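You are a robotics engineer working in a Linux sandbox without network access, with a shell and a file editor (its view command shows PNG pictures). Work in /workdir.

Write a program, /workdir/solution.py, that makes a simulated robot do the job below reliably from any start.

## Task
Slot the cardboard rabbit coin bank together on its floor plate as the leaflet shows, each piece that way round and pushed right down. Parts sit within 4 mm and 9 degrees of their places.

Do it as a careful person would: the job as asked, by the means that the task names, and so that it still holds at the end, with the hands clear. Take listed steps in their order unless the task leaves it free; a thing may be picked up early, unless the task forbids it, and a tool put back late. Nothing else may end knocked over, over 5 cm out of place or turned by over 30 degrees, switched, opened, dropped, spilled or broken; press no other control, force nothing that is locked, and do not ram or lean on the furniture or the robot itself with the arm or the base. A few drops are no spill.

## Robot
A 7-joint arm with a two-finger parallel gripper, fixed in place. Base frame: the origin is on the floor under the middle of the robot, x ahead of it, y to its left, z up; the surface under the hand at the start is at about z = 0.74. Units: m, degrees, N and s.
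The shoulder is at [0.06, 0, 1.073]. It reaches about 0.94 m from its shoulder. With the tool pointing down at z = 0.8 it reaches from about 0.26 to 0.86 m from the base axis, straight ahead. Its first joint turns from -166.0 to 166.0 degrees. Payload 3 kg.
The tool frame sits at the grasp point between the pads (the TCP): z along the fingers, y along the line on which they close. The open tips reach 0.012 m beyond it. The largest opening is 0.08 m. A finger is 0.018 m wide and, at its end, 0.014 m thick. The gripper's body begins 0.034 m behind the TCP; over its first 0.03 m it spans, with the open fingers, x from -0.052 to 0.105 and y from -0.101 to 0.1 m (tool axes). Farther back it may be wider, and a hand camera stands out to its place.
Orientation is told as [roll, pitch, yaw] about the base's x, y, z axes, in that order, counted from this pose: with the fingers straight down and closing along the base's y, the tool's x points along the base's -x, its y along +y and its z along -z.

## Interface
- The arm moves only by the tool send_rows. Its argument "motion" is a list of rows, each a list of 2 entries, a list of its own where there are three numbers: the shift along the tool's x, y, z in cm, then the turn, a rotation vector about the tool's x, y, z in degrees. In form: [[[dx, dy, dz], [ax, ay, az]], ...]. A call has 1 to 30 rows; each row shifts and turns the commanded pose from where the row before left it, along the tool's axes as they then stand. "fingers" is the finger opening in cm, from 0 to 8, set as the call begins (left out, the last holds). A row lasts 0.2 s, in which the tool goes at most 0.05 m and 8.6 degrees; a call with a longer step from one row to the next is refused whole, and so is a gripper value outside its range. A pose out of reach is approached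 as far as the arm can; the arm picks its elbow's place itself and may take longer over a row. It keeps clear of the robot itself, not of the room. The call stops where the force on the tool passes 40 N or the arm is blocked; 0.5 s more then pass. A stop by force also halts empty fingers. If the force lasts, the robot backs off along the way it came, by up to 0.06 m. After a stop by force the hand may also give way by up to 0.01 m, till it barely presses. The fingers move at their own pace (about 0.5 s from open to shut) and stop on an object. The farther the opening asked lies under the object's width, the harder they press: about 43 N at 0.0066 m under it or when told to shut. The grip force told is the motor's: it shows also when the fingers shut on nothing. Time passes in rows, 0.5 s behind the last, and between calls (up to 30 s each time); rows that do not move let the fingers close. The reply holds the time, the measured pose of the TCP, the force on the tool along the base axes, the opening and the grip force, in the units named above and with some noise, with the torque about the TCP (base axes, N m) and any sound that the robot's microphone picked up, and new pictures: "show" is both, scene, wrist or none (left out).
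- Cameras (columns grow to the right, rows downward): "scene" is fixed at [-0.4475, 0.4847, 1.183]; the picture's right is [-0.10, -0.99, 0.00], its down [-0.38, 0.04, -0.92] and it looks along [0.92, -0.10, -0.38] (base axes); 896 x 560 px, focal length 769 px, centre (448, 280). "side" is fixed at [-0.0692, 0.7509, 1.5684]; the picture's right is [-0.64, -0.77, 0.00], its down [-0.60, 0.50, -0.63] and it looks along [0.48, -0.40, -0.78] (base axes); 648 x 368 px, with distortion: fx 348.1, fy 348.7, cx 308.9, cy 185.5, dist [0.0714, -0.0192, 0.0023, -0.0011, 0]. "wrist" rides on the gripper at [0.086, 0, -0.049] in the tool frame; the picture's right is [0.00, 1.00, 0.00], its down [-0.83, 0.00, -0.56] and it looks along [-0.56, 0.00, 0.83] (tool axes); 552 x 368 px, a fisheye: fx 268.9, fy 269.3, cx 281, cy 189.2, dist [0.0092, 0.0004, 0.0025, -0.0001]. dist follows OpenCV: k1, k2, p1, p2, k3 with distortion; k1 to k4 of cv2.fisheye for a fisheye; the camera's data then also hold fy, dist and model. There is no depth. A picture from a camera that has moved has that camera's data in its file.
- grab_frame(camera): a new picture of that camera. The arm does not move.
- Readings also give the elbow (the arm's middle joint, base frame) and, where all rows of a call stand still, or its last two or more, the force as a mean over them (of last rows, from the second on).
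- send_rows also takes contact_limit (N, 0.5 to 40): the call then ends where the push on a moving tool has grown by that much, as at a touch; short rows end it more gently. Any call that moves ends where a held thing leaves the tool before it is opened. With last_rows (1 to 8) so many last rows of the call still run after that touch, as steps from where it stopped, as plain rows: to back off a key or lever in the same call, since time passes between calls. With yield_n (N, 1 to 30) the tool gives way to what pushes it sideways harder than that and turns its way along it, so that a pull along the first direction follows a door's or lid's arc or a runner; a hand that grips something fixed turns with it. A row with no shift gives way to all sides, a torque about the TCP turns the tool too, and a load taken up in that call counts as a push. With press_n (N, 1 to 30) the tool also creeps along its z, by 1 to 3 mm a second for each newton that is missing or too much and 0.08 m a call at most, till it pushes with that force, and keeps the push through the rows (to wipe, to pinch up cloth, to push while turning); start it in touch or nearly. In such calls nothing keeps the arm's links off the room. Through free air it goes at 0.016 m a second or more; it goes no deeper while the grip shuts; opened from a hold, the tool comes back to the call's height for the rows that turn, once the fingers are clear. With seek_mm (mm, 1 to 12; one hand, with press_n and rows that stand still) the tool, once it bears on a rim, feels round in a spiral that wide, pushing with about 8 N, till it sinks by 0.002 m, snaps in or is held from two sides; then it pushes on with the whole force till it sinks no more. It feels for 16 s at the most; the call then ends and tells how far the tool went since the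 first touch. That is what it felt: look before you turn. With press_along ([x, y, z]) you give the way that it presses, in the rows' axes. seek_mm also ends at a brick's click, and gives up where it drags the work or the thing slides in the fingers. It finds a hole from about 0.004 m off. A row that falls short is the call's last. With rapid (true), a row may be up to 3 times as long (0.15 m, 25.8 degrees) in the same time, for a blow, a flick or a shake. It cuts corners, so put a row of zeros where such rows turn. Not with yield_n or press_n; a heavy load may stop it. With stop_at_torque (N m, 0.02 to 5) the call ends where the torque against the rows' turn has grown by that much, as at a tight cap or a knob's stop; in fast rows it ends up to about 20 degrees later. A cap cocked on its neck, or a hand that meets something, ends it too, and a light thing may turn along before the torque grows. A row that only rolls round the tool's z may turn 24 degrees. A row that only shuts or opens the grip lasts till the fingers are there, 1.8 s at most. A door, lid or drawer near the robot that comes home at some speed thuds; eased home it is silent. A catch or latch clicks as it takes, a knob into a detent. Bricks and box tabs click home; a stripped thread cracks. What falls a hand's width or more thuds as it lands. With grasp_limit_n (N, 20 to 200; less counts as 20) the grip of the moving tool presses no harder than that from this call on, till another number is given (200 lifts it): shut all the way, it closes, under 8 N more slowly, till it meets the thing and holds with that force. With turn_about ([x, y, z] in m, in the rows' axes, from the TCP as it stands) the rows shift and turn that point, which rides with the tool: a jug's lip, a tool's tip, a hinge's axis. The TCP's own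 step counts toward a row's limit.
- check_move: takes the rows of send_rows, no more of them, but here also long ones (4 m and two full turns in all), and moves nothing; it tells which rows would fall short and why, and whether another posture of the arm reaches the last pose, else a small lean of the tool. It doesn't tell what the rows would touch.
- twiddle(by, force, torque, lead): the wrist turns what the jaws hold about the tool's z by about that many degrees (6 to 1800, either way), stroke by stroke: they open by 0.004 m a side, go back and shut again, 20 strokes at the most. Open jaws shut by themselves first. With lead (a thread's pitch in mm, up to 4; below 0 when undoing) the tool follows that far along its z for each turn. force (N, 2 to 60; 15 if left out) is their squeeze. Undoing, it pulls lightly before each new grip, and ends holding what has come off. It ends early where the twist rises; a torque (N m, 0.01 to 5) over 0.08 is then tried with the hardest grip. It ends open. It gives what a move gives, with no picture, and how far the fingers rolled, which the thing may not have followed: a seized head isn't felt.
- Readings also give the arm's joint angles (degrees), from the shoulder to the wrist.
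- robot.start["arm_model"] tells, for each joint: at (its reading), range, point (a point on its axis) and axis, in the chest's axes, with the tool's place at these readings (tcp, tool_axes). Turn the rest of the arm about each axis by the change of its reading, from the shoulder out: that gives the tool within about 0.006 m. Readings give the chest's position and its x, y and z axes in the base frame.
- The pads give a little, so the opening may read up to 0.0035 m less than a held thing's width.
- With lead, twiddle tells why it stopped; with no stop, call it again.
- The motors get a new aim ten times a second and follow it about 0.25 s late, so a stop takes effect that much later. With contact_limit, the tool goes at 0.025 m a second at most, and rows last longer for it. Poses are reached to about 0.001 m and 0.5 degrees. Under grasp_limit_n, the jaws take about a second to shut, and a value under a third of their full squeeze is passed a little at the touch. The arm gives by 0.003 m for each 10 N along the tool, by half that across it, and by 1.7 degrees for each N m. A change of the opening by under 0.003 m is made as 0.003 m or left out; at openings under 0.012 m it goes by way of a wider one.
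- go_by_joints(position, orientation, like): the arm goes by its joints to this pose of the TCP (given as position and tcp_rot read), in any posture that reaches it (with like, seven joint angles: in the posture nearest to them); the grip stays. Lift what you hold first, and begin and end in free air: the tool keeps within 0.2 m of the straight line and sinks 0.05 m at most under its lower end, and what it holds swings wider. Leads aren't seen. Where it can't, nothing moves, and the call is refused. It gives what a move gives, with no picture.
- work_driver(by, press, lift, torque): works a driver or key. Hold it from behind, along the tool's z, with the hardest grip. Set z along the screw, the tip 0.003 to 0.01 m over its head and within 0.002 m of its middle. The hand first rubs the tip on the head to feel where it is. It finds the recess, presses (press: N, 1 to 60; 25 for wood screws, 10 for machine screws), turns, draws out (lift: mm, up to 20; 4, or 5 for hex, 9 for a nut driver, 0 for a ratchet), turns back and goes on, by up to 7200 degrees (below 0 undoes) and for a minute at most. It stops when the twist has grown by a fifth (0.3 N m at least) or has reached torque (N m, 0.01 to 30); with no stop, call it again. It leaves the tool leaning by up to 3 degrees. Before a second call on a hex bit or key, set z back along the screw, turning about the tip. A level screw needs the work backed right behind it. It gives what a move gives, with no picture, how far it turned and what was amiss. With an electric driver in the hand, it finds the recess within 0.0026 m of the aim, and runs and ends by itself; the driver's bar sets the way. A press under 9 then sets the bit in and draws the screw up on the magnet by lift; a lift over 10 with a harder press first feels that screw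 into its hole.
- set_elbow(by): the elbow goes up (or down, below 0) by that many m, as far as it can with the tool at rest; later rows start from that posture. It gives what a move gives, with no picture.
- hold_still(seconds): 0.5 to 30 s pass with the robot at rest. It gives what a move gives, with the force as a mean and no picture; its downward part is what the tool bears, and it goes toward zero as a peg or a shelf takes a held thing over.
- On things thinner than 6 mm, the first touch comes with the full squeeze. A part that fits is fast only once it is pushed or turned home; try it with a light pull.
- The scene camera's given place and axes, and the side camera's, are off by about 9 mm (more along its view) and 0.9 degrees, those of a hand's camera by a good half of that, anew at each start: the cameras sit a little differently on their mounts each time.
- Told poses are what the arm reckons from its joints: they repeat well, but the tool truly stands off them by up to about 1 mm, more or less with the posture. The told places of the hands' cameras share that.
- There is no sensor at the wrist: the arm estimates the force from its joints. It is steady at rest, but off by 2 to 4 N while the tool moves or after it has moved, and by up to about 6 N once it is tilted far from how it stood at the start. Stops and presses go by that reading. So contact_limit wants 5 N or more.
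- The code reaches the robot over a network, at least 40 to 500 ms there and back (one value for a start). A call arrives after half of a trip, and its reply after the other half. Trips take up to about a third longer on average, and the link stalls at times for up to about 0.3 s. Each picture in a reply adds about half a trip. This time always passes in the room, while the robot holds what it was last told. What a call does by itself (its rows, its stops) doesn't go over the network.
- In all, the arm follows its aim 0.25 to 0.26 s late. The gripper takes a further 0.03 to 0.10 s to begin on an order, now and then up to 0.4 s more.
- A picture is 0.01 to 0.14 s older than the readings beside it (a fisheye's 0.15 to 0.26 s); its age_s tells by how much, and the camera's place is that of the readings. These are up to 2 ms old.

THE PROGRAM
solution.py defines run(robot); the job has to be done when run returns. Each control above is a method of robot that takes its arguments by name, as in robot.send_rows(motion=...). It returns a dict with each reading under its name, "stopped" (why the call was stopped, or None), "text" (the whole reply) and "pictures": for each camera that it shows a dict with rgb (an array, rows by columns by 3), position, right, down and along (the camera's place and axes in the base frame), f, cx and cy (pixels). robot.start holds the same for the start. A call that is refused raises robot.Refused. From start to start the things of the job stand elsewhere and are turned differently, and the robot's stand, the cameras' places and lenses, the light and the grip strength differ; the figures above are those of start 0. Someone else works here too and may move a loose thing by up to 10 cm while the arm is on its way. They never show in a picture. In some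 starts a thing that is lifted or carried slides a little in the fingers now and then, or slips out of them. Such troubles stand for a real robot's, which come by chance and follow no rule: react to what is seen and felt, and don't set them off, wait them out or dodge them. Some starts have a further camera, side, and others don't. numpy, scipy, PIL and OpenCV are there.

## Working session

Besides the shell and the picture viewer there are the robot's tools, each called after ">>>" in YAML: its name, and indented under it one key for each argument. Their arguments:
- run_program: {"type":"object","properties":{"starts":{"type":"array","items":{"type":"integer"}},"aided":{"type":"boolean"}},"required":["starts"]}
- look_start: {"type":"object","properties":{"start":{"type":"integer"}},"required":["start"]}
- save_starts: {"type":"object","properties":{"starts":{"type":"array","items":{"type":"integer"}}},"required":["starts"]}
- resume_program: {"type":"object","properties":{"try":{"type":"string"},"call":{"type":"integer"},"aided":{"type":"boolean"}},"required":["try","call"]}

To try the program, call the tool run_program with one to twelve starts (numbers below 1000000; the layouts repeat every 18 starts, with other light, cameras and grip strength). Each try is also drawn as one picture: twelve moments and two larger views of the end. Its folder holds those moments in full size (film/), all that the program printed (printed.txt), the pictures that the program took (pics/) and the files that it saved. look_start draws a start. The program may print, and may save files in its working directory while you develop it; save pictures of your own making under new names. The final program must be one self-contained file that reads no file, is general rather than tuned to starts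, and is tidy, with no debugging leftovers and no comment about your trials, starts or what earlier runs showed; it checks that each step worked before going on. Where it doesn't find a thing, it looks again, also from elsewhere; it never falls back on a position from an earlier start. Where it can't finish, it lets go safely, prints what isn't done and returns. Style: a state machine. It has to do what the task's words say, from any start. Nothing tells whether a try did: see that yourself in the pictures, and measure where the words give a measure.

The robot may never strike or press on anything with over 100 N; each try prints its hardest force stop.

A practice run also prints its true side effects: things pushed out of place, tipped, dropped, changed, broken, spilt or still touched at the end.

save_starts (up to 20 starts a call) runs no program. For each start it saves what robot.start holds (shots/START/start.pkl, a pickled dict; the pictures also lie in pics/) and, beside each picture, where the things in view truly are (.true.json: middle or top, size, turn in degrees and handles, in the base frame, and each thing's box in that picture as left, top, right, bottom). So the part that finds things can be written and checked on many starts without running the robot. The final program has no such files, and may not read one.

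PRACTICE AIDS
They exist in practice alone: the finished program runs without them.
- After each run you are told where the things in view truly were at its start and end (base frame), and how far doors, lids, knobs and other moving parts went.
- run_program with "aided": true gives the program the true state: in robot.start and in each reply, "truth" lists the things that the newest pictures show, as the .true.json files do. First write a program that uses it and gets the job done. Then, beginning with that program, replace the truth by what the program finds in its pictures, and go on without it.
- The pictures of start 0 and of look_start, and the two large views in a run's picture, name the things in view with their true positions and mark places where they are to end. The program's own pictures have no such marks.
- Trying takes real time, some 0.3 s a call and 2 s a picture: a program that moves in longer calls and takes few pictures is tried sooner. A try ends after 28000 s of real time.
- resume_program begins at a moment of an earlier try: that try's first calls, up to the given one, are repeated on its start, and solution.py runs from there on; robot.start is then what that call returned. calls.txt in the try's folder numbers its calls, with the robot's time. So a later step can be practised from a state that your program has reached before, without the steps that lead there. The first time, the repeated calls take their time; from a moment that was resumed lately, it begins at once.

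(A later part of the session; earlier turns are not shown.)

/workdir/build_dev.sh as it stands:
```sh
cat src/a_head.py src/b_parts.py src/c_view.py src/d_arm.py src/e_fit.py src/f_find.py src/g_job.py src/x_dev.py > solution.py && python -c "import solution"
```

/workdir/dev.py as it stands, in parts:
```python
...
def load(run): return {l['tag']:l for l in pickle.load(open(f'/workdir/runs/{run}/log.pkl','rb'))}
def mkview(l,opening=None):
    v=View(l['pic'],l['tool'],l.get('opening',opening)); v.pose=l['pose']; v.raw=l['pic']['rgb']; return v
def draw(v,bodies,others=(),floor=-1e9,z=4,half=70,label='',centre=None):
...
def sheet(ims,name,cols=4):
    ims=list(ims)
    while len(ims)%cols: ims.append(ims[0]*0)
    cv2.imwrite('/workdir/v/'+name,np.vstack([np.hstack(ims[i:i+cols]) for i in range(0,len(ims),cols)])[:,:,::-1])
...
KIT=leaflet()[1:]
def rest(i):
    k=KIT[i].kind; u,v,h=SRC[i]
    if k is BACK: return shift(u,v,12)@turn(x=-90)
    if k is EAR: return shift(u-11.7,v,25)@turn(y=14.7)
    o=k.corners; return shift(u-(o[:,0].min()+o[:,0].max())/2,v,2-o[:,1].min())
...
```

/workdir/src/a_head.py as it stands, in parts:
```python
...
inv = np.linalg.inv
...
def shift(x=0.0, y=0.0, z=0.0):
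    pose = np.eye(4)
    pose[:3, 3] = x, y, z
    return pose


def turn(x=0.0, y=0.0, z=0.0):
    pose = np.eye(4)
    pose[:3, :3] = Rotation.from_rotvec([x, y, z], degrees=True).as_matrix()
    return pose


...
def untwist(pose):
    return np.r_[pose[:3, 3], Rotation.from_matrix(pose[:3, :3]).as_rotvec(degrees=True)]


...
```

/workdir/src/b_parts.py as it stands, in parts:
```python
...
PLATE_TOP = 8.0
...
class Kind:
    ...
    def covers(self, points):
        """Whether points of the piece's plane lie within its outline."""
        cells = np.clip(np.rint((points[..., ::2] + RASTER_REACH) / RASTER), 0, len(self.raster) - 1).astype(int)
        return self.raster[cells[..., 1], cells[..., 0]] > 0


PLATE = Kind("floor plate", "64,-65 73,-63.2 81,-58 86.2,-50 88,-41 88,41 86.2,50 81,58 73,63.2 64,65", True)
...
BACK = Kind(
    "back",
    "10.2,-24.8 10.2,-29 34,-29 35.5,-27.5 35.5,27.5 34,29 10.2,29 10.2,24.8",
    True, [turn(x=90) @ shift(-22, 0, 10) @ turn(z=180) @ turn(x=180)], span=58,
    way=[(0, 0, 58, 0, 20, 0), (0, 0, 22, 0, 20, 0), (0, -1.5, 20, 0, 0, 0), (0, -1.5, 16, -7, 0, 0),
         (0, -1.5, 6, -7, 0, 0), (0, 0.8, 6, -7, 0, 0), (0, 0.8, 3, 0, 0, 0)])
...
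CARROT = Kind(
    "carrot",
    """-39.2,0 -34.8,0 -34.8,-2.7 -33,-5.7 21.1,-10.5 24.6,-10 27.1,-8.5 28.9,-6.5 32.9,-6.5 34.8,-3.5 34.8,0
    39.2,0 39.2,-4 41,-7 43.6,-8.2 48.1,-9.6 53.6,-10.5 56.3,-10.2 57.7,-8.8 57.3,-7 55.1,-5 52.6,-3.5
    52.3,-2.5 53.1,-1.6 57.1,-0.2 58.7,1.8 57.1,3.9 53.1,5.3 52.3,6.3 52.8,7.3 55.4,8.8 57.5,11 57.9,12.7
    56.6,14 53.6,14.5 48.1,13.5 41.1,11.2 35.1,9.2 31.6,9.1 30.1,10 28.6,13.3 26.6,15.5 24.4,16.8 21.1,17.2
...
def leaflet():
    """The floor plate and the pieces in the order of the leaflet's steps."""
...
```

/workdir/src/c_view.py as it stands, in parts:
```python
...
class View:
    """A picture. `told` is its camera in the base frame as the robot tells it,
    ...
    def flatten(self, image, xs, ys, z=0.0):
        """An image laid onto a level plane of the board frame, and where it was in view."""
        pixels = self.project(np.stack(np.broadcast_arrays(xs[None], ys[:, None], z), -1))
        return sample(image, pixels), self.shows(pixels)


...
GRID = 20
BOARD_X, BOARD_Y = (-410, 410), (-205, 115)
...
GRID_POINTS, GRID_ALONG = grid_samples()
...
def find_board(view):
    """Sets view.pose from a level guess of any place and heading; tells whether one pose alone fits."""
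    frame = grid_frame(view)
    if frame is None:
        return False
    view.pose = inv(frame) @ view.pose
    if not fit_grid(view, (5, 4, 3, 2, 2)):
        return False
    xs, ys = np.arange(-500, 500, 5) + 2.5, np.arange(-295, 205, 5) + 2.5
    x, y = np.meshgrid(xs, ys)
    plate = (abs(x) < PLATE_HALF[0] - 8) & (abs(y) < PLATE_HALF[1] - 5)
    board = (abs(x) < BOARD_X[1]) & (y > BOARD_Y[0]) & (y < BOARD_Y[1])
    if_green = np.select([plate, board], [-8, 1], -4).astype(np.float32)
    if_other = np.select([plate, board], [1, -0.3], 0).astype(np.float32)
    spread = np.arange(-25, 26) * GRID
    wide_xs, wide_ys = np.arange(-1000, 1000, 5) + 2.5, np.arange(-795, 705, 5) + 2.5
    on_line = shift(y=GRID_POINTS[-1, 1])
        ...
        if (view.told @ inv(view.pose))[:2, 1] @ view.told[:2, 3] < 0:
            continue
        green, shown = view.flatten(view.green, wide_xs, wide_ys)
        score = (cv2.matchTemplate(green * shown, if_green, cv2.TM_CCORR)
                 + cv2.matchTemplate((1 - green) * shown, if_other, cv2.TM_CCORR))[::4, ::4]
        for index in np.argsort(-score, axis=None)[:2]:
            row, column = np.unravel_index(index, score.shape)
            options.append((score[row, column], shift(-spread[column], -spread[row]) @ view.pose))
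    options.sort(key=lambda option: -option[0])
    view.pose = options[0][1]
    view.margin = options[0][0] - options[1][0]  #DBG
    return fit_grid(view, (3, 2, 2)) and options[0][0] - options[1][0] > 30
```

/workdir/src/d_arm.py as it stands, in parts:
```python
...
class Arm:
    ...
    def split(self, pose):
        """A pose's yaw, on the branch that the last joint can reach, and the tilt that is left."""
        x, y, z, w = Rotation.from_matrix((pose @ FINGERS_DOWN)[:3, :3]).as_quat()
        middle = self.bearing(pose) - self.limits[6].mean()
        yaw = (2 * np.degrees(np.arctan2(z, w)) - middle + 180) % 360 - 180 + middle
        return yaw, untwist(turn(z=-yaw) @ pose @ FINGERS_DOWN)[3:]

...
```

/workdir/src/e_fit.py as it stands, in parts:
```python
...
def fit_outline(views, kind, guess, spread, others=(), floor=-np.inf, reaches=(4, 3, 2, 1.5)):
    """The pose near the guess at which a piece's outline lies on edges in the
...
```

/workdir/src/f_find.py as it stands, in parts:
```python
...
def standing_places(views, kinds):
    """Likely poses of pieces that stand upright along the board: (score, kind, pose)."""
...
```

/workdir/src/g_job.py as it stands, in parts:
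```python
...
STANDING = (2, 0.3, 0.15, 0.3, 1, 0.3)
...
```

```bash
cd /workdir && python - <<'EOF'
import re
s=open('src/c_view.py').read()
a=s.index("    xs, ys = np.arange(-500, 500, 5) + 2.5")
b=s.index("    options.sort(")
new='''    x, y = np.meshgrid(np.arange(-500, 500, 5) + 2.5, np.arange(-295, 205, 5) + 2.5)
    plate = PLATE.covers(np.stack([x, 0 * x, y], -1) * 1.03)
    board = (abs(x) < BOARD_X[1]) & (y > BOARD_Y[0]) & (y < BOARD_Y[1])
    evidence = [(0, view.green, np.where(board, 1, -4)), (0, 1 - view.green, -0.3 * board),
                (PLATE_TOP, view.green, -9 * plate), (PLATE_TOP, 1 - view.green, 1.3 * plate)]
    xs, ys = np.arange(-1000, 1000, 5) + 2.5, np.arange(-795, 705, 5) + 2.5
    cells = np.arange(-25, 26) * GRID
    on_line = shift(y=GRID_POINTS[-1, 1])
    found, options = view.pose, []
    for quarter in range(4):
        view.pose = on_line @ turn(z=90 * quarter) @ inv(on_line) @ found
        if (view.told @ inv(view.pose))[:2, 1] @ view.told[:2, 3] < 0:
            continue
        score = sum(cv2.matchTemplate(np.multiply(*view.flatten(image, xs, ys, z)), np.float32(weights), cv2.TM_CCORR)
                    for z, image, weights in evidence)[::4, ::4]
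        for index in np.argsort(-score, axis=None)[:2]:
            row, column = np.unravel_index(index, score.shape)
            options.append((score[row, column], shift(-cells[column], -cells[row]) @ view.pose))
'''
open('src/c_view.py','w').write(s[:a]+new+s[b:])
EOF
cat > t_board.py <<'EOF'
from dev import *
import sys
for run in sys.argv[1:]:
    L=load(run); out=[]
    st=pickle.load(open('shots/%s/start.pkl'%run.split('start')[1],'rb'))
    B0=None
    v=View(st['pictures']['wrist']); v.pose=shift(z=-747)@v.told; ok=find_board(v); B0=v.told@inv(v.pose); out.append('S%d:%d'%(ok,v.margin))
    for t,l in L.items():
        if 'calibrate' not in t: continue
        v=mkview(l); v.pose=l['pred']; ok=find_board(v); B=v.told@inv(v.pose)
        out.append('%d:%d %s'%(ok,v.margin,(inv(B0)@B)[:2,3].round().astype(int)))
    print(run,' '.join(out))
EOF
python t_board.py $(cd runs; ls -d 009* 010_start{3,5,7,8,10,11,12,13,14,16})
```

```text
009_start0 S1:645 1:691 [2 0] 1:832 [ 1 -3] 1:696 [ 4 -4] 1:865 [ 2 -2] 1:656 [ 0 -3]
009_start15 S1:529 1:690 [0 6] 1:806 [ 1 -5] 1:696 [12 -5] 1:854 [1 0] 1:589 [ -1 -11]
009_start4 S1:485 1:569 [-1 -1] 1:811 [1 2] 1:533 [-2  4] 1:843 [0 2] 1:613 [1 1]
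009_start9 S1:488 1:666 [ 3 -4] 1:813 [-6  2] 1:673 [-12  -6] 1:880 [-6  0] 1:625 [-6  3]
010_start10 S1:588 1:708 [1 1] 1:848 [1 0] 1:712 [2 0] 1:893 [1 0] 1:628 [1 0]
010_start11 S1:444 1:582 [-3  3] 1:820 [4 0] 1:311 [8 8] 1:847 [5 0] 1:618 [4 2]
010_start12 S1:780 1:713 [ 1 -7] 1:826 [-3  1] 1:699 [-11  -4] 1:909 [-4 -3] 1:629 [-2  3]
010_start13 S1:385 1:692 [4 3] 1:870 [ 2 -2] 1:686 [ 7 -4] 1:873 [ 2 -6] 1:625 [2 3]
010_start14 S1:907 1:374 [5 4] 1:688 [ 4 -6] 1:421 [14 -7] 1:819 [ 3 -9] 1:602 [ 5 -3]
010_start16 S1:889 1:718 [-1  3] 1:837 [ 2 -2] 1:716 [7 0] 1:886 [1 1] 1:624 [ 2 -6]
010_start3 S1:585 1:711 [1 2] 1:826 [ 1 -4] 1:719 [ 7 -3] 1:891 [1 0] 1:612 [ 1 -8]
010_start5 S1:558 1:715 [-2  7] 1:845 [6 0] 1:714 [13  8] 1:856 [5 1] 1:645 [ 6 -1]
010_start7 S1:487 1:720 [3 0] 1:810 [-1 -4] 1:718 [ 5 -7] 1:887 [ 1 -6] 1:619 [-1 -3]
010_start8 S1:339 1:706 [1 2] 1:830 [ 0 -2] 1:708 [ 5 -2] 1:877 [ 1 -2] 1:635 [ 0 -2]
```

```bash
cd /workdir && sed -i 's/options\[0\]\[0\] - options\[1\]\[0\] > 30/options[0][0] - options[1][0] > 120/' src/c_view.py && cat > t_find.py <<'EOF'
from dev import *
import sys,time
for run in sys.argv[1:]:
    L=load(run); vs=[mkview(l) for t,l in L.items() if t.startswith('-1 survey')][:4]
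    if not vs: continue
    t=time.time(); kinds=list({p.kind:0 for p in KIT if p.kind is not BACK})
    c=sorted(standing_places(vs,kinds),key=lambda r:-r[0]); print(run,len(c),round(time.time()-t,1),[round(float(v.board_warmth),2) for v in vs])
    for i,p in enumerate(KIT):
        if p.kind is BACK: continue
        near=[r for r in c if abs(r[2][1,3]-rest(i)[1,3])<15 and abs(r[2][0,3]-rest(i)[0,3])<40]
        print('%-10s'%p.name,' | '.join('%.2f %s %s'%(s,k.name,np.round(untwist(inv(rest(i))@P)[[0,1,4,5]]).astype(int)) for s,k,P in near[:3]))
    print('else',[(round(float(s),2),k.name,np.round(P[:2,3])) for s,k,P in c if all(abs(P[1,3]-rest(i)[1,3])>15 or abs(P[0,3]-rest(i)[0,3])>60 for i in range(16))][:4])
    sheet([v.raw for v in vs],'a.png',2)
EOF
python t_find.py 010_start5 010_start13
```

```text
010_start5 803 2.2 [-0.14, -0.15, -0.15, -0.14]
far flank  0.50 flank [0 3 0 0] | 0.45 flank [  0   3   0 180] | 0.39 flank [-10   3  15   0]
near flank 0.40 face [-1 13  0  0] | 0.40 flank [ 21 -13   0   0] | 0.39 flank [ 21 -13   0 180]
chest      0.56 rump [-3  1 15  0] | 0.54 tail [ 11   9   0 178] | 0.52 tail [-19   9 -15   0]
rump       0.56 face [-23  -1   0   0] | 0.50 face [-21  -1  15   0] | 0.49 face [-23  -1 -15   0]
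tail       0.73 foot [  2  -9   0 180] | 0.56 foot [  0  -7   0 178] | 0.53 whiskers [14 -9  0  0]
far foot   0.63 foot [2 3 0 0] | 0.51 whiskers [-12   1   0   0] | 0.49 foot [ 0  1 15  0]
near foot  0.62 foot [0 3 0 0] | 0.53 whiskers [-8  1  0  0] | 0.50 foot [-18   1   0 178]
far paw    0.62 foot [-3  9 15  0] | 0.59 foot [-31   9   0 178] | 0.55 foot [-5 11  0  0]
near paw   0.60 foot [ 1  9 15  0] | 0.59 foot [-27  11   0 178] | 0.57 foot [ 1 13  0  0]
carrot     0.64 carrot [-7  1  0  0] | 0.61 foot [17  3  0  0] | 0.59 foot [-11   3   0 178]
muzzle     0.69 rump [-20  -1   0   0] | 0.60 rump [-12  -3 -15   0] | 0.59 rump [-36  -3  15   0]
face       0.57 foot [ -4   7 -15   0] | 0.50 rump [ 8 -3  0  0] | 0.49 flank [ 22  -3   0 178]
whiskers   0.46 foot [ -6  -7   0 180] | 0.44 foot [ -4  -1 -15   0] | 0.44 foot [14 11  0  0]
far ear    0.51 ear [ 1 -1  0  0] | 0.43 ear [ 13  -1 -15   0] | 0.40 foot [ -5   3   0 179]
near ear   0.54 ear [2 1 0 0] | 0.47 ear [ 12   1 -15   0] | 0.45 ear [ 13   1   0 180]
else [(0.53, 'paw', array([-378.,  113.])), (0.53, 'tail', array([-390.,  113.])), (0.52, 'paw', array([-378.,  113.])), (0.52, 'tail', array([-386.,  111.]))]
010_start13 700 2.1 [-0.14, -0.15, -0.15, -0.14]
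far flank  0.64 flank [  0  -1   0 180] | 0.62 flank [-2 -1  0  0] | 0.57 flank [-14  -1  15   0]
near flank 0.64 face [35 -1  0  0] | 0.59 face [35 -1 15  0] | 0.56 face [ 37  -1 -15   0]
chest      0.56 tail [ 13   9   0 178] | 0.54 tail [-19   9 -15   0] | 0.52 tail [ 11   9   0 180]
rump       0.64 face [-23  -1   0   0] | 0.58 face [-23  -1  15   0] | 0.56 face [-23  -1 -15   0]
tail       0.44 paw [  2 -11   0 178] | 0.42 foot [  4  11   0 178] | 0.38 tail [  0 -11 -15   0]
far foot   0.62 foot [ 0 -3  0  0] | 0.49 whiskers [-10  -1   0   0] | 0.45 foot [ 6 -1 15  0]
near foot  0.59 foot [ 0 -1  0  0] | 0.50 whiskers [-10  -1   0   0] | 0.46 foot [-12   3   0 180]
far paw    0.63 foot [ -1 -13  15   0] | 0.61 foot [-29 -13   0 178] | 0.58 foot [-3  9 15  0]
near paw   0.63 foot [-27 -13   0 178] | 0.63 foot [  3 -13  15   0] | 0.59 foot [ 1  9 15  0]
carrot     0.55 foot [-21  -1   0   0] | 0.52 carrot [-7  1  0  0] | 0.51 foot [19 -1 15  0]
muzzle     0.50 rump [-18   7   0   0] | 0.49 muzzle [ 0 -3  0  0] | 0.48 rump [ -4  11 -15   0]
face       0.53 tail [-20 -13  15   0] | 0.49 face [-6 -5  0  0] | 0.44 face [-10  -5  15   0]
whiskers   0.46 foot [-10   9   0 180] | 0.46 foot [ -4  -1 -15   0] | 0.45 foot [10  9  0  0]
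far ear    0.52 ear [ 1 -1  0  0] | 0.45 ear [ 13  -1 -15   0] | 0.40 foot [ -5   3   0 179]
near ear   0.54 ear [0 3 0 0] | 0.46 ear [ 12   1 -15   0] | 0.44 ear [ 13   1   0 180]
else [(0.64, 'paw', array([-330.,  -17.])), (0.62, 'tail', array([-332.,  -17.])), (0.62, 'paw', array([-328.,  -17.])), (0.61, 'paw', array([-302.,  -17.]))]
```

View /workdir/v/a.png

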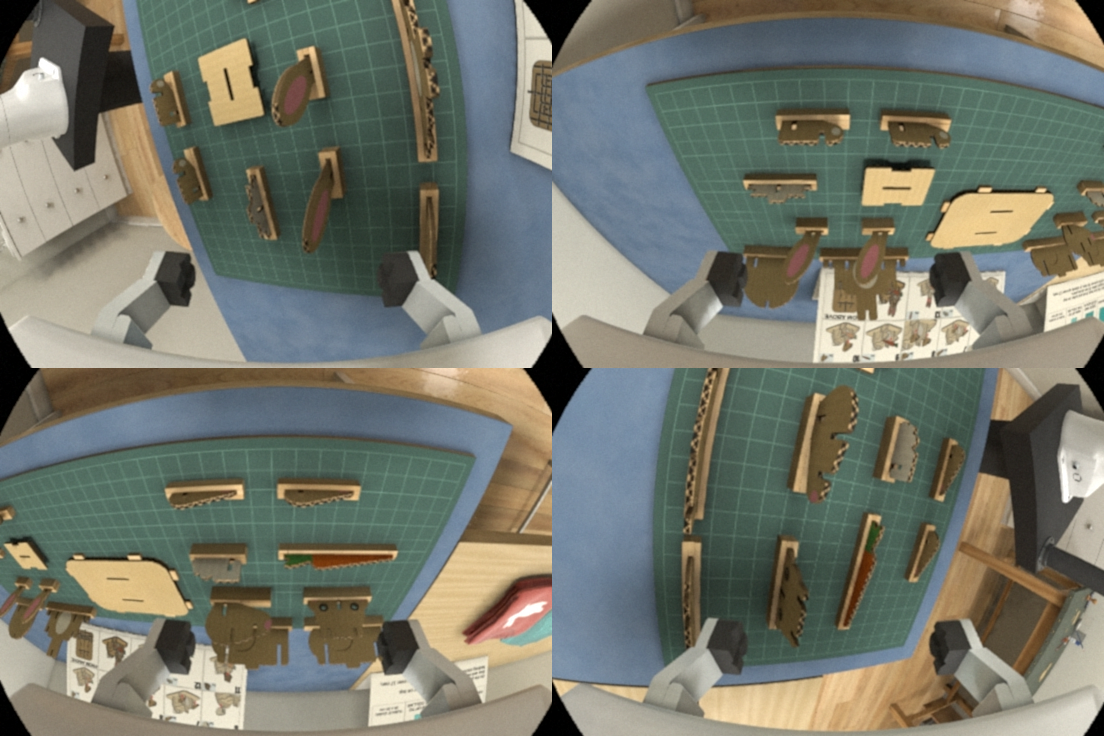

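```bash
cd /workdir && cat > t_insp.py <<'EOF'
from dev import *
import sys
ims=[]
for run in ['010_start5','010_start7','010_start10','010_start3']:
    L=load(run); l=L['10 inspect0']; v=mkview(l); P=rest(10)
    others=[(k.kind,p) for k,p in zip(leaflet(),l['poses']) if k.kind is not CARROT]
    Q,q=fit_outline([v],CARROT,P,STANDING,others,14); print(run,untwist(inv(P)@Q),q, untwist(inv(P)@l['poses'][11]))
    ims.append(draw(v,[(CARROT,P)],others,14,z=3,half=100,label=run)[120:480])
sheet(ims,'a.png',2)
EOF
python t_insp.py; grep -n -A12 "== grasp near foot" runs/010_start5/log.txt | cut -c1-220 | head -16
```

```text
010_start5 [ 0.31 -0.16 -0.05  0.01 -0.91  0.07] 0.42857142857142855 [ 0.04 -0.77 -0.01  0.13 -1.34  0.04]
010_start7 [ 0.24 -0.08 -0.03  0.   -0.72  0.05] 0.34285714285714286 [-0.08 -0.32 -0.02  0.08 -1.18 -0.11]
010_start10 [ 0.18 -0.14 -0.05  0.01 -0.73  0.05] 0.3333333333333333 [ 0.05 -0.22 -0.05  0.05 -1.36 -0.11]
010_start3 [ 0.06 -0.09 -0.04  0.01 -0.71  0.05] 0.42857142857142855 [ 0.35 -0.25 -0.01  0.06 -1.44 -0.18]
263:== grasp near foot
264-   call 17 {'show': 'wrist'} t 343.4 F [2.2, 2.2, 0.6] w 0.0154 0.1 j [87.1, 42.6, -0.1, 95.8, -24.1, 64.3, -33.1]  ['mean force: [2.06, 2.18, 0.42]']
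265-   pic 7 grasp0 off aim [ 0.3  1.1  0.5  0.1  0.2 -0.1]
266-   call 6 {'contact_limit': 10} t 345.5 F [0.2, 1.2, 0.0] w 0.0154 0.0 j [88.0, 45.5, -1.4, 95.0, -23.1, 62.0, -33.3]  
267-   call 1 {'fingers': 0, 'grasp_limit_n': 200} t 346.5 F [-0.4, -0.4, 2.6] w 0.0049 0.6 j [87.9, 45.6, -1.2, 94.6, -22.7, 62.6, -33.4] STOP stopped in row 1: the force on the tool passed its limit at 40 N (the readin
268-== recover near foot
269-   call 1 {'fingers': 1.55} t 347.8 F [1.0, 0.6, 1.4] w 0.0158 0.1 j [87.9, 45.6, -1.3, 94.7, -22.9, 62.4, -33.4]  ['mean force: [0.59, 0.45, 1.5]', 'stops so far: 1, the hardest at 40 N']
270-   call 5 {} t 349.5 F [0.6, 2.6, 1.4] w 0.0158 0.0 j [87.6, 41.1, -0.7, 96.2, -22.7, 65.3, -34.3]  ['stops so far: 1, the hardest at 40 N']
271-   call 18 {'show': 'wrist'} t 353.9 F [-0.5, 0.1, -1.3] w 0.0158 0.1 j [67.0, 0.2, -11.5, 133.6, 0.2, 45.9, 10.0]  ['mean force: [-0.38, 0.09, -0.88]', 'stops so far: 1, the hardest at 40 N']
272-   pic 7 recover0 off aim [-0.7 -0.  -0.1 -0.1 -0.4 -0.5]
273-== survey near foot
274-   call 18 {'show': 'wrist'} t 358.8 F [1.0, 0.4, 0.4] w 0.0158 0.1 j [39.8, 60.2, -22.7, 48.1, 26.3, 100.1, 82.8]  ['mean force: [0.91, 0.55, 0.44]', 'stops so far: 1, the hardest at 40 N']
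275-   pic 7 survey0 off aim [ 1.8  1.7 -1.8 -0.2 -0.  -0.3]
--
298:== grasp near foot
299-   call 17 {'show': 'wrist'} t 382.2 F [0.3, 2.4, 0.0] w 0.0158 0.0 j [76.0, 43.3, 13.3, 95.8, -34.0, 67.0, -27.5]  ['mean force: [0.41, 2.57, -0.23]', 'stops so far: 1, the hardest at 40 N']
```

View /workdir/v/a.png

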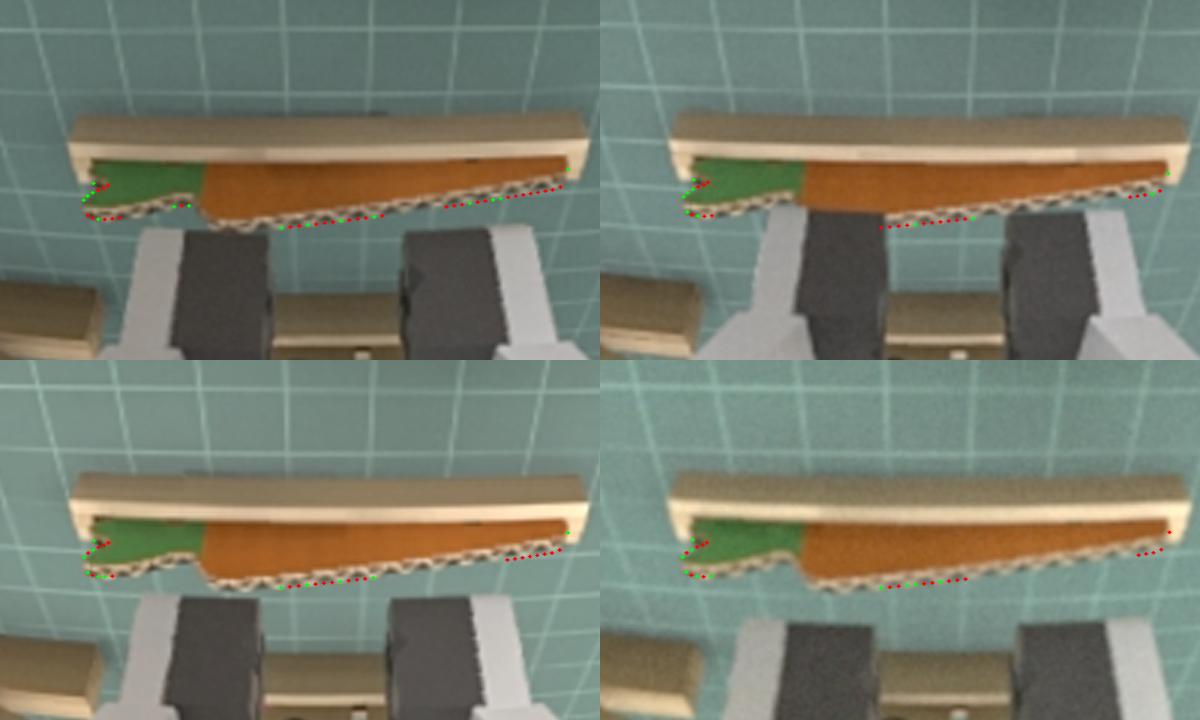

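```bash
cd /workdir && sed -n 267p runs/010_start5/log.txt; grep -n "t 34[3-7]\.\|34[3-7]\.[0-9] s" runs/010_start5/calls.txt | cut -c1-400; head -c 900 runs/010_start5/calls.txt; echo; grep -h -B3 "STOP" runs/0{06,07,08,09,10}*/log.txt | grep -v "contact_limit" | grep "STOP" | cut -c1-330 | head; python - <<'EOF'
import pickle
st=pickle.load(open('/workdir/shots/0/start.pkl','rb')); print(st.keys())
EOF
```

```text
   call 1 {'fingers': 0, 'grasp_limit_n': 200} t 346.5 F [-0.4, -0.4, 2.6] w 0.0049 0.6 j [87.9, 45.6, -1.2, 94.6, -22.7, 62.6, -33.4] STOP stopped in row 1: the force on the tool passed its limit at 40 N (the readings are from after the stop); the commanded pose is now the measured one ['mean force: [-2.02, 0.51, 6.24]', 'stops so far: 1, the hardest at 40 N']
115:115 343.4 s send_rows
116:116 345.5 s send_rows
117:117 346.5 s send_rows
118:118 347.8 s send_rows
1 3.1 s send_rows
2 7.3 s send_rows
3 11.6 s send_rows
4 16.0 s send_rows
5 19.3 s send_rows
6 22.8 s send_rows
7 25.3 s send_rows
8 29.7 s send_rows
9 32.6 s send_rows
10 37.5 s send_rows
11 42.1 s send_rows
12 45.8 s send_rows
13 50.2 s send_rows
14 52.2 s send_rows
15 53.5 s send_rows
16 55.8 s go_by_joints
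17 60.2 s send_rows
18 64.3 s send_rows
19 66.4 s send_rows
20 67.6 s send_rows
21 69.0 s send_rows
22 74.3 s send_rows
23 79.9 s send_rows
24 81.0 s send_rows
25 83.2 s send_rows
26 84.1 s send_rows
27 85.2 s send_rows
28 86.9 s send_rows
29 91.1 s send_rows
30 94.5 s send_rows
31 99.0 s send_rows
32 101.1 s send_rows
33 102.3 s send_rows
34 103.6 s send_rows
35 109.4 s send_rows
36 115.2 s send_rows
37 116.3 s send_rows
38 118.9 s send_rows
39 119.9 s send_rows
40 121.1 s send_rows
41 122.7 s send_rows
42 127.1 s send_rows
43 129.9 s send_rows
44 134.2 s send_rows
45 136.3 s send
   call 15 {'show': 'none', 'press_n': 22} t 22.3 F [-0.5, -1.2, 3.3] w 0.0801 0.1 j [40.5, 34.3, 7.8, 123.7, -12.0, 21.8, 13.4] STOP stopped in row 9: the force on the tool passed its limit at 40 N (the readings are from after the stop); the commanded pose is now the measured one 
   call 1 {'show': 'wrist', 'fingers': 0, 'grasp_limit_n': 200} t 412.3 F [-1.7, -0.9, -0.1] w 0.0053 0.1 j [-1.3, 28.3, 24.9, 133.8, -34.7, 23.0, -81.5] STOP stopped in row 1: the force on the tool passed its limit at 40 N (the readings are from after the stop); the commanded pose is now the measured one 
   call 1 {'fingers': 0, 'grasp_limit_n': 200} t 242.5 F [-2.1, 0.9, 2.2] w 0.0052 0.1 j [41.2, 31.8, 38.2, 132.4, -55.5, 57.2, -11.4] STOP stopped in row 1: the force on the tool passed its limit at 40 N (the readings are from after the stop); the commanded pose is now the measured one ['mean force: [0.34, 0.17, 8.12]', 'stops 
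   call 21 {'show': 'wrist'} t 536.2 F [0.2, 0.2, -0.7] w 0.0 26.3 j [41.0, 12.2, -7.0, 126.3, 1.6, 41.6, -102.1] STOP stopped in row 11: the held thing left the tool; the commanded pose is now the measured one ['heard: thud']
   call 1 {'fingers': 0, 'grasp_limit_n': 200} t 326.1 F [1.6, -1.1, 0.2] w 0.0038 4.6 j [36.5, 36.9, 33.9, 121.2, -58.4, 58.6, -22.0] STOP stopped in row 1: the force on the tool passed its limit at 40 N (the readings are from after the stop); the commanded pose is now the measured one ['mean force: [2.21, -0.81, 6.15]', 'stops
   call 1 {'fingers': 0, 'grasp_limit_n': 200} t 346.5 F [-0.4, -0.4, 2.6] w 0.0049 0.6 j [87.9, 45.6, -1.2, 94.6, -22.7, 62.6, -33.4] STOP stopped in row 1: the force on the tool passed its limit at 40 N (the readings are from after the stop); the commanded pose is now the measured one ['mean force: [-2.02, 0.51, 6.24]', 'stops
dict_keys(['stopped', 'text', 'time_s', 'position', 'tcp_rot', 'wrist_force', 'wrist_torque', 'gripper_width', 'grasp_force', 'joint angles', 'elbow', 'chest position', 'chest axes', 'pictures', 'arm_model'])grep: runs/006*/log.txt: No such file or directory
grep: runs/008*/log.txt: No such file or directory
```

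```bash
cd /workdir && grep -h -A6 "== grasp .* foot" runs/0{09,10}*/log.txt | grep "'fingers': 0\|contact_limit\|grasp0\|grasp1" | sed 's/ j \[.*\]  / /' | cut -c1-150 | head -60
```

```text
   pic 6 grasp0 off aim [ 0.4  0.6 -0.8  0.1 -0.2 -0.1]
   call 5 {'contact_limit': 10} t 241.6 F [0.1, 0.0, 3.0] w 0.0154 0.0 
   call 1 {'fingers': 0, 'grasp_limit_n': 200} t 242.5 F [-2.1, 0.9, 2.2] w 0.0052 0.1 j [41.2, 31.8, 38.2, 132.4, -55.5, 57.2, -11.4] STOP stopped in
   call 1 {'fingers': 0} t 243.4 F [0.2, 1.5, 2.3] w 0.0029 42.6 ['mean force: [-0.11, 1.37, 2.32]', 'stops so far: 1, the hardest at 40 N']
   pic 7 grasp0 off aim [-0.4  0.6  0.5  0.2 -0.1 -0.2]
   call 5 {'contact_limit': 10} t 272.9 F [1.5, -0.2, 1.6] w 0.0159 0.1 ['stops so far: 1, the hardest at 40 N']
   call 1 {'fingers': 0, 'grasp_limit_n': 200} t 274.1 F [1.6, -0.1, 1.6] w 0.0029 43.4 ['mean force: [1.56, -0.14, 1.53]', 'stops so far: 1, the hard
   pic 7 grasp1 off aim [-0.2  0.5  0.5  0.3  0.  -0.1]
   pic 6 grasp0 off aim [ 0.9  1.7  0.8 -0.  -0.1 -0.3]
   call 5 {'contact_limit': 10} t 435.5 F [-1.0, 1.0, 0.8] w 0.0154 0.1 
   call 1 {'fingers': 0, 'grasp_limit_n': 200} t 436.7 F [-0.8, 1.8, 0.2] w 0.0032 34.4 ['mean force: [-0.84, 1.57, 0.46]']
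   pic 6 grasp1 off aim [ 0.8  1.5  0.5  0.2 -0.  -0.3]
   pic 7 grasp0 off aim [-0.8 -0.4  0.3  0.1  0.1 -0.1]
   call 5 {'contact_limit': 10} t 466.9 F [0.8, 2.3, 0.1] w 0.0154 0.0 
   call 1 {'fingers': 0, 'grasp_limit_n': 200} t 468.1 F [1.3, 2.9, 0.3] w 0.0032 34.1 ['mean force: [0.96, 2.62, 0.12]']
   pic 7 grasp1 off aim [-0.9 -0.2  0.7  0.1  0.2  0. ]
   pic 6 grasp0 off aim [ 0.2  1.2 -0.3 -0.  -0.1 -0.4]
   pic 6 grasp1 off aim [ 0.3  1.2 -0.3 -0.  -0.1 -0.4]
   call 5 {'contact_limit': 10} t 311.6 F [-3.3, -0.1, 1.4] w 0.0155 0.1 
   call 1 {'fingers': 0, 'grasp_limit_n': 200} t 312.8 F [-3.3, -0.1, 1.7] w 0.0031 32.9 ['mean force: [-3.27, -0.04, 1.6]']
   pic 7 grasp0 off aim [ 1.1  1.3 -0.3 -0.3 -0.3 -0.2]
   pic 7 grasp1 off aim [ 1.1  1.3 -0.3 -0.3 -0.3 -0.2]
   call 5 {'contact_limit': 10} t 348.5 F [-1.8, 1.5, 2.6] w 0.0153 0.2 
   call 1 {'fingers': 0, 'grasp_limit_n': 200} t 349.7 F [-1.8, 1.5, 2.8] w 0.0031 32.6 ['mean force: [-1.84, 1.43, 2.6]']
   pic 6 grasp0 off aim [ 0.1  1.3 -0.2 -0.1 -0.4 -0.1]
   call 6 {'contact_limit': 10} t 325.2 F [2.3, -0.8, 1.7] w 0.0154 0.1 
   call 1 {'fingers': 0, 'grasp_limit_n': 200} t 326.1 F [1.6, -1.1, 0.2] w 0.0038 4.6 j [36.5, 36.9, 33.9, 121.2, -58.4, 58.6, -22.0] STOP stopped in
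   call 1 {'fingers': 0} t 331.8 F [1.4, -1.4, 0.3] w 0.0038 5.1 ['mean force: [1.34, -1.31, 0.2]', 'stops so far: 1, the hardest at 40 N']
   pic 7 grasp0 off aim [ 0.3 -0.1 -0.7 -0.1  0.  -0. ]
   call 6 {'contact_limit': 10} t 361.0 F [1.2, 0.6, 2.1] w 0.0157 0.1 ['stops so far: 1, the hardest at 40 N']
   call 1 {'fingers': 0, 'grasp_limit_n': 200} t 362.1 F [1.8, 0.8, 2.5] w 0.0029 36.9 ['mean force: [1.56, 0.8, 2.3]', 'stops so far: 1, the hardest 
   pic 7 grasp1 off aim [ 0.1 -0.2 -0.3  0.   0.1  0. ]
   pic 6 grasp0 off aim [ 0.1  0.6 -0.3 -0.1 -0.1 -0.2]
   call 6 {'contact_limit': 10} t 304.4 F [1.6, 1.0, -0.2] w 0.0154 0.0 
   call 1 {'fingers': 0, 'grasp_limit_n': 200} t 305.7 F [1.5, 1.1, 0.0] w 0.003 39.0 ['mean force: [1.56, 1.03, -0.14]']
   pic 6 grasp1 off aim [-0.3  0.2  0.1 -0.1 -0.  -0.2]
   pic 7 grasp0 off aim [-0.1  0.   0.   0.   0.1  0. ]
   call 6 {'contact_limit': 10} t 344.5 F [0.5, 2.2, -0.8] w 0.016 0.3 
   call 1 {'fingers': 0, 'grasp_limit_n': 200} t 345.7 F [0.5, 2.2, -0.6] w 0.003 38.5 ['mean force: [0.51, 2.16, -0.65]']
   pic 7 grasp1 off aim [ 0.4  0.2 -0.4  0.2  0.1 -0. ]
   pic 6 grasp0 off aim [-0.6  0.4  0.6  0.1 -0.   0.1]
   call 5 {'contact_limit': 10} t 270.4 F [-0.2, -2.9, 2.3] w 0.0158 0.1 
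   call 1 {'fingers': 0, 'grasp_limit_n': 200} t 271.4 F [-0.4, -3.8, 3.1] w 0.0031 22.7 ['mean force: [-0.34, -3.47, 2.91]']
   pic 6 grasp1 off aim [-0.8  0.3 -0.2  0.2  0.   0.1]
   pic 7 grasp0 off aim [-0.1 -0.9 -0.1 -0.4 -0.2  0.3]
   call 6 {'contact_limit': 10} t 308.5 F [1.7, -3.1, 2.3] w 0.0155 0.2 
   call 1 {'fingers': 0, 'grasp_limit_n': 200} t 309.6 F [1.6, -3.3, 2.4] w 0.0034 22.7 ['mean force: [1.54, -3.28, 2.39]']
   pic 7 grasp1 off aim [-0.5 -0.2 -0.8 -0.4 -0.2  0.3]
   pic 6 grasp0 off aim [-0.2  0.8  0.9  0.2  0.  -0.1]
   call 6 {'contact_limit': 10} t 299.8 F [0.2, -0.6, 0.3] w 0.0156 0.2 
   call 1 {'fingers': 0, 'grasp_limit_n': 200} t 300.9 F [0.2, -0.5, 0.2] w 0.0032 27.2 ['mean force: [0.18, -0.54, 0.23]']
   pic 6 grasp1 off aim [-0.7 -0.1  1.1  0.2  0.1 -0.1]
   pic 7 grasp0 off aim [-0.2  0.8  1.3  0.  -0.1  0.1]
   call 6 {'contact_limit': 10} t 343.0 F [2.2, 2.1, 1.0] w 0.0154 0.0 
   call 1 {'fingers': 0, 'grasp_limit_n': 200} t 344.2 F [1.7, 2.3, 0.4] w 0.0032 27.2 ['mean force: [1.66, 2.19, 0.52]']
   pic 7 grasp1 off aim [ 0.1  0.1  0.8  0.2 -0.   0.2]
   pic 6 grasp0 off aim [ 0.2 -0.2  0.7 -0.   0.  -0. ]
   call 6 {'contact_limit': 10} t 276.4 F [-0.6, -0.6, 1.9] w 0.0157 0.0 
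   call 1 {'fingers': 0, 'grasp_limit_n': 200} t 277.3 F [-0.4, 0.3, 1.9] w 0.0032 24.9 ['mean force: [-0.51, 0.15, 1.83]']
   pic 6 grasp1 off aim [ 0.1  0.1 -0.4  0.  -0.3 -0. ]
```

```bash
cd /workdir && python - <<'EOF'
from dev import *
import re
A=[];B=[]
for run in ['010_start3','010_start12','010_start16','010_start5','010_start7','010_start10']:
    L=load(run)
    for i in range(16):
        if f'{i} grasp0' in L and f'{i} grasp1' in L:
            a,b=L[f'{i} grasp0'],L[f'{i} grasp1']; A.append(untwist(inv(a['aim'])@a['tool'])); B.append(untwist(inv(b['aim'])@b['tool']))
A=np.array(A);B=np.array(B); print(len(A),'mean',B.mean(0),'\nrms',np.sqrt((B**2).mean(0)),'\nrms diff',np.sqrt(((B-A)**2).mean(0)),'slope',(A*B).sum(0)/(A*A).sum(0))
L=load('010_start12')
print(np.array([untwist(inv(l['aim'])@l['tool'])[:3] for l in list(L.values())[40:70]]).round(1).tolist())
EOF
grep -h "   lower" runs/010_start{3,12,16}/log.txt | awk '{printf "%s | ", $0; if (NR%3==0) print ""}' | sed 's/   lower//g'
```

```text
78 mean [-0.    0.13  0.15 -0.01  0.01  0.05] 
rms [0.59 0.52 0.58 0.18 0.16 0.15] 
rms diff [0.34 0.41 0.42 0.13 0.13 0.09] slope [0.79 0.63 0.8  0.68 0.71 0.78]
[[0.7, 0.5, 0.7], [0.6, -0.4, 0.6], [0.5, -0.0, 0.6], [0.8, 0.4, 0.3], [0.3, -1.1, 0.4], [0.7, 0.4, 0.2], [0.7, 0.8, 0.8], [-0.6, 0.4, 0.6], [-0.8, 0.3, -0.2], [0.7, 0.6, 0.5], [0.1, 0.5, -0.0], [0.2, -0.2, -0.1], [-1.0, 0.7, -0.5], [-0.1, -0.9, -0.1], [-0.5, -0.2, -0.8], [-0.0, 0.8, 0.1], [-0.4, 0.3, 0.5], [0.4, 0.5, -0.3], [1.2, 0.7, -0.3], [-1.0, 0.8, -0.0], [-0.4, 0.1, -0.1], [0.3, 0.3, 0.3], [-0.1, -0.4, 0.0], [-0.2, 0.1, -0.2], [-0.3, 0.1, -0.1], [1.6, 0.8, 0.6], [-1.0, 1.0, 0.5], [-1.4, 0.7, 0.3], [-0.1, 0.6, -0.3], [-0.2, -0.0, 0.2]]
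 [-0.1 -0.3  0.2  0.1 -0.2  0.3] -0.16 |  [-0.1 -0.3 -0.2 -0.  -0.1  0. ] 0.18 |  [ 0.  -0.2 -0.3 -0.  -0.  -0.1] 0.28 | 
 [-0.2 -0.5 -0.5  0.1  0.1  0. ] 0.47 |  [ 0.  -0.6 -1.   0.1 -0.1  0.1] 1.0 |  [-0.7  0.4  0.2  0.3  0.1  0.2] -0.5 | 
 [ 0.2 -0.3 -0.9  0.2 -0.2 -0. ] 0.82 |  [ 0.   0.4 -0.9 -0.2  0.  -0.1] 0.75 |  [ 0.2 -0.5  0.3  0.2  0.3  0.2] -0.3 | 
 [ 0.7 -0.   0.7  0.2  0.4  0.5] -0.71 |  [ 1.8 -0.  -6.2  0.2  0.   0.2] 6.47 |  [ 1.  -0.1  0.2 -0.1 -0.1  0.4] -0.16 | 
 [ 0.1 -0.4  0.9 -0.1  0.4  0.4] -0.9 |  [-0.2  0.   1.7  0.  -0.1  0.2] -1.74 |  [ 1.3 -0.2  1.7 -0.4 -0.2  0.4] -1.66 | 
 [-0.5 -0.3  1.2  0.1 -0.  -0.1] -1.2 |  [ 0.3 -0.5 -0.3 -0.  -0.1 -0. ] 0.29 |  [ 0.2  0.   0.1  0.1 -0.2  0.1] -0.05 | 
 [ 0.3  0.2 -0.6  0.2  0.   0.1] 0.55 |  [-0.8 -0.7  0.  -0.1  0.1 -0.1] -0.02 |  [ 0.5 -1.2 -1.5 -0.1 -0.2 -0.2] 1.5 | 
 [-0.4 -0.5  0.8 -0.2  0.4  0. ] -0.91 |  [-0.1  0.5 -0.1  0.2  0.1  0. ] 0.05 |  [ 0.4 -0.4 -0.1  0.   0.1  0.1] 0.31 | 
 [-0.1 -0.5  0.3 -0.2  0.2  0.2] -0.31 |  [ 0.1  0.1  0.8 -0.  -0.   0.5] -0.77 |  [ 1.7  0.  -5.2 -0.2  0.  -0.1] 5.43 | 
 [-0.5 -0.3  0.2  0.2 -0.1  0.1] -0.2 |  [-0.5  0.6  1.1 -0.1  0.   0.1] -1.07 |  [ 0.6  0.4  2.3 -0.1  0.   0.1] -2.31 | 
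 [-0.1 -0.1  1.1 -0.2 -0.2  0.2] -1.13 |  [-0.8 -0.3  1.1  0.  -0.1 -0.1] -1.07 |  [ 0.1 -0.5  0.1 -0.  -0.1 -0.1] -0.09 | 
 [ 0.3 -0.8  0.  -0.1 -0.2  0. ] -0.24 |  [ 0.2 -0.1 -0.6 -0.1  0.3 -0.1] 0.61 |  [-0.2 -0.2  0.   0.1  0.1  0.2] -0.04 | 
 [ 0.  -0.2 -0.5  0.7  0.2 -0.1] 0.53 |  [-0.4 -0.1  0.6 -0.2  0.3 -0.3] -0.77 |  [ 0.3  0.3 -0.6  0.2  0.  -0.2] 0.68 | 
 [ 0.2 -0.2 -0.5  0.5  0.1  0. ] 0.51 |  [ 0.4 -0.7  0.3  0.  -0.   0.3] -0.26 |  [-0.2 -0.1  0.3 -0.1  0.  -0. ] -0.34 | 
 [ 1.8 -0.4 -3.8 -0.1  0.2  0. ] 4.19 |  [ 0.5 -0.3 -0.5 -0.1 -0.1  0.2] 0.47 |  [-0.1 -0.1  0.7  0.1  0.   0.1] -0.73 | 
 [-0.3  0.2  2.4  0.2  0.2  0.2] -2.37 |  [ 0.  -0.2  1.6  0.1 -0.1  0.1] -1.56 |  [ 0.   0.2  1.3 -0.  -0.4 -0. ] -1.32 | 
```

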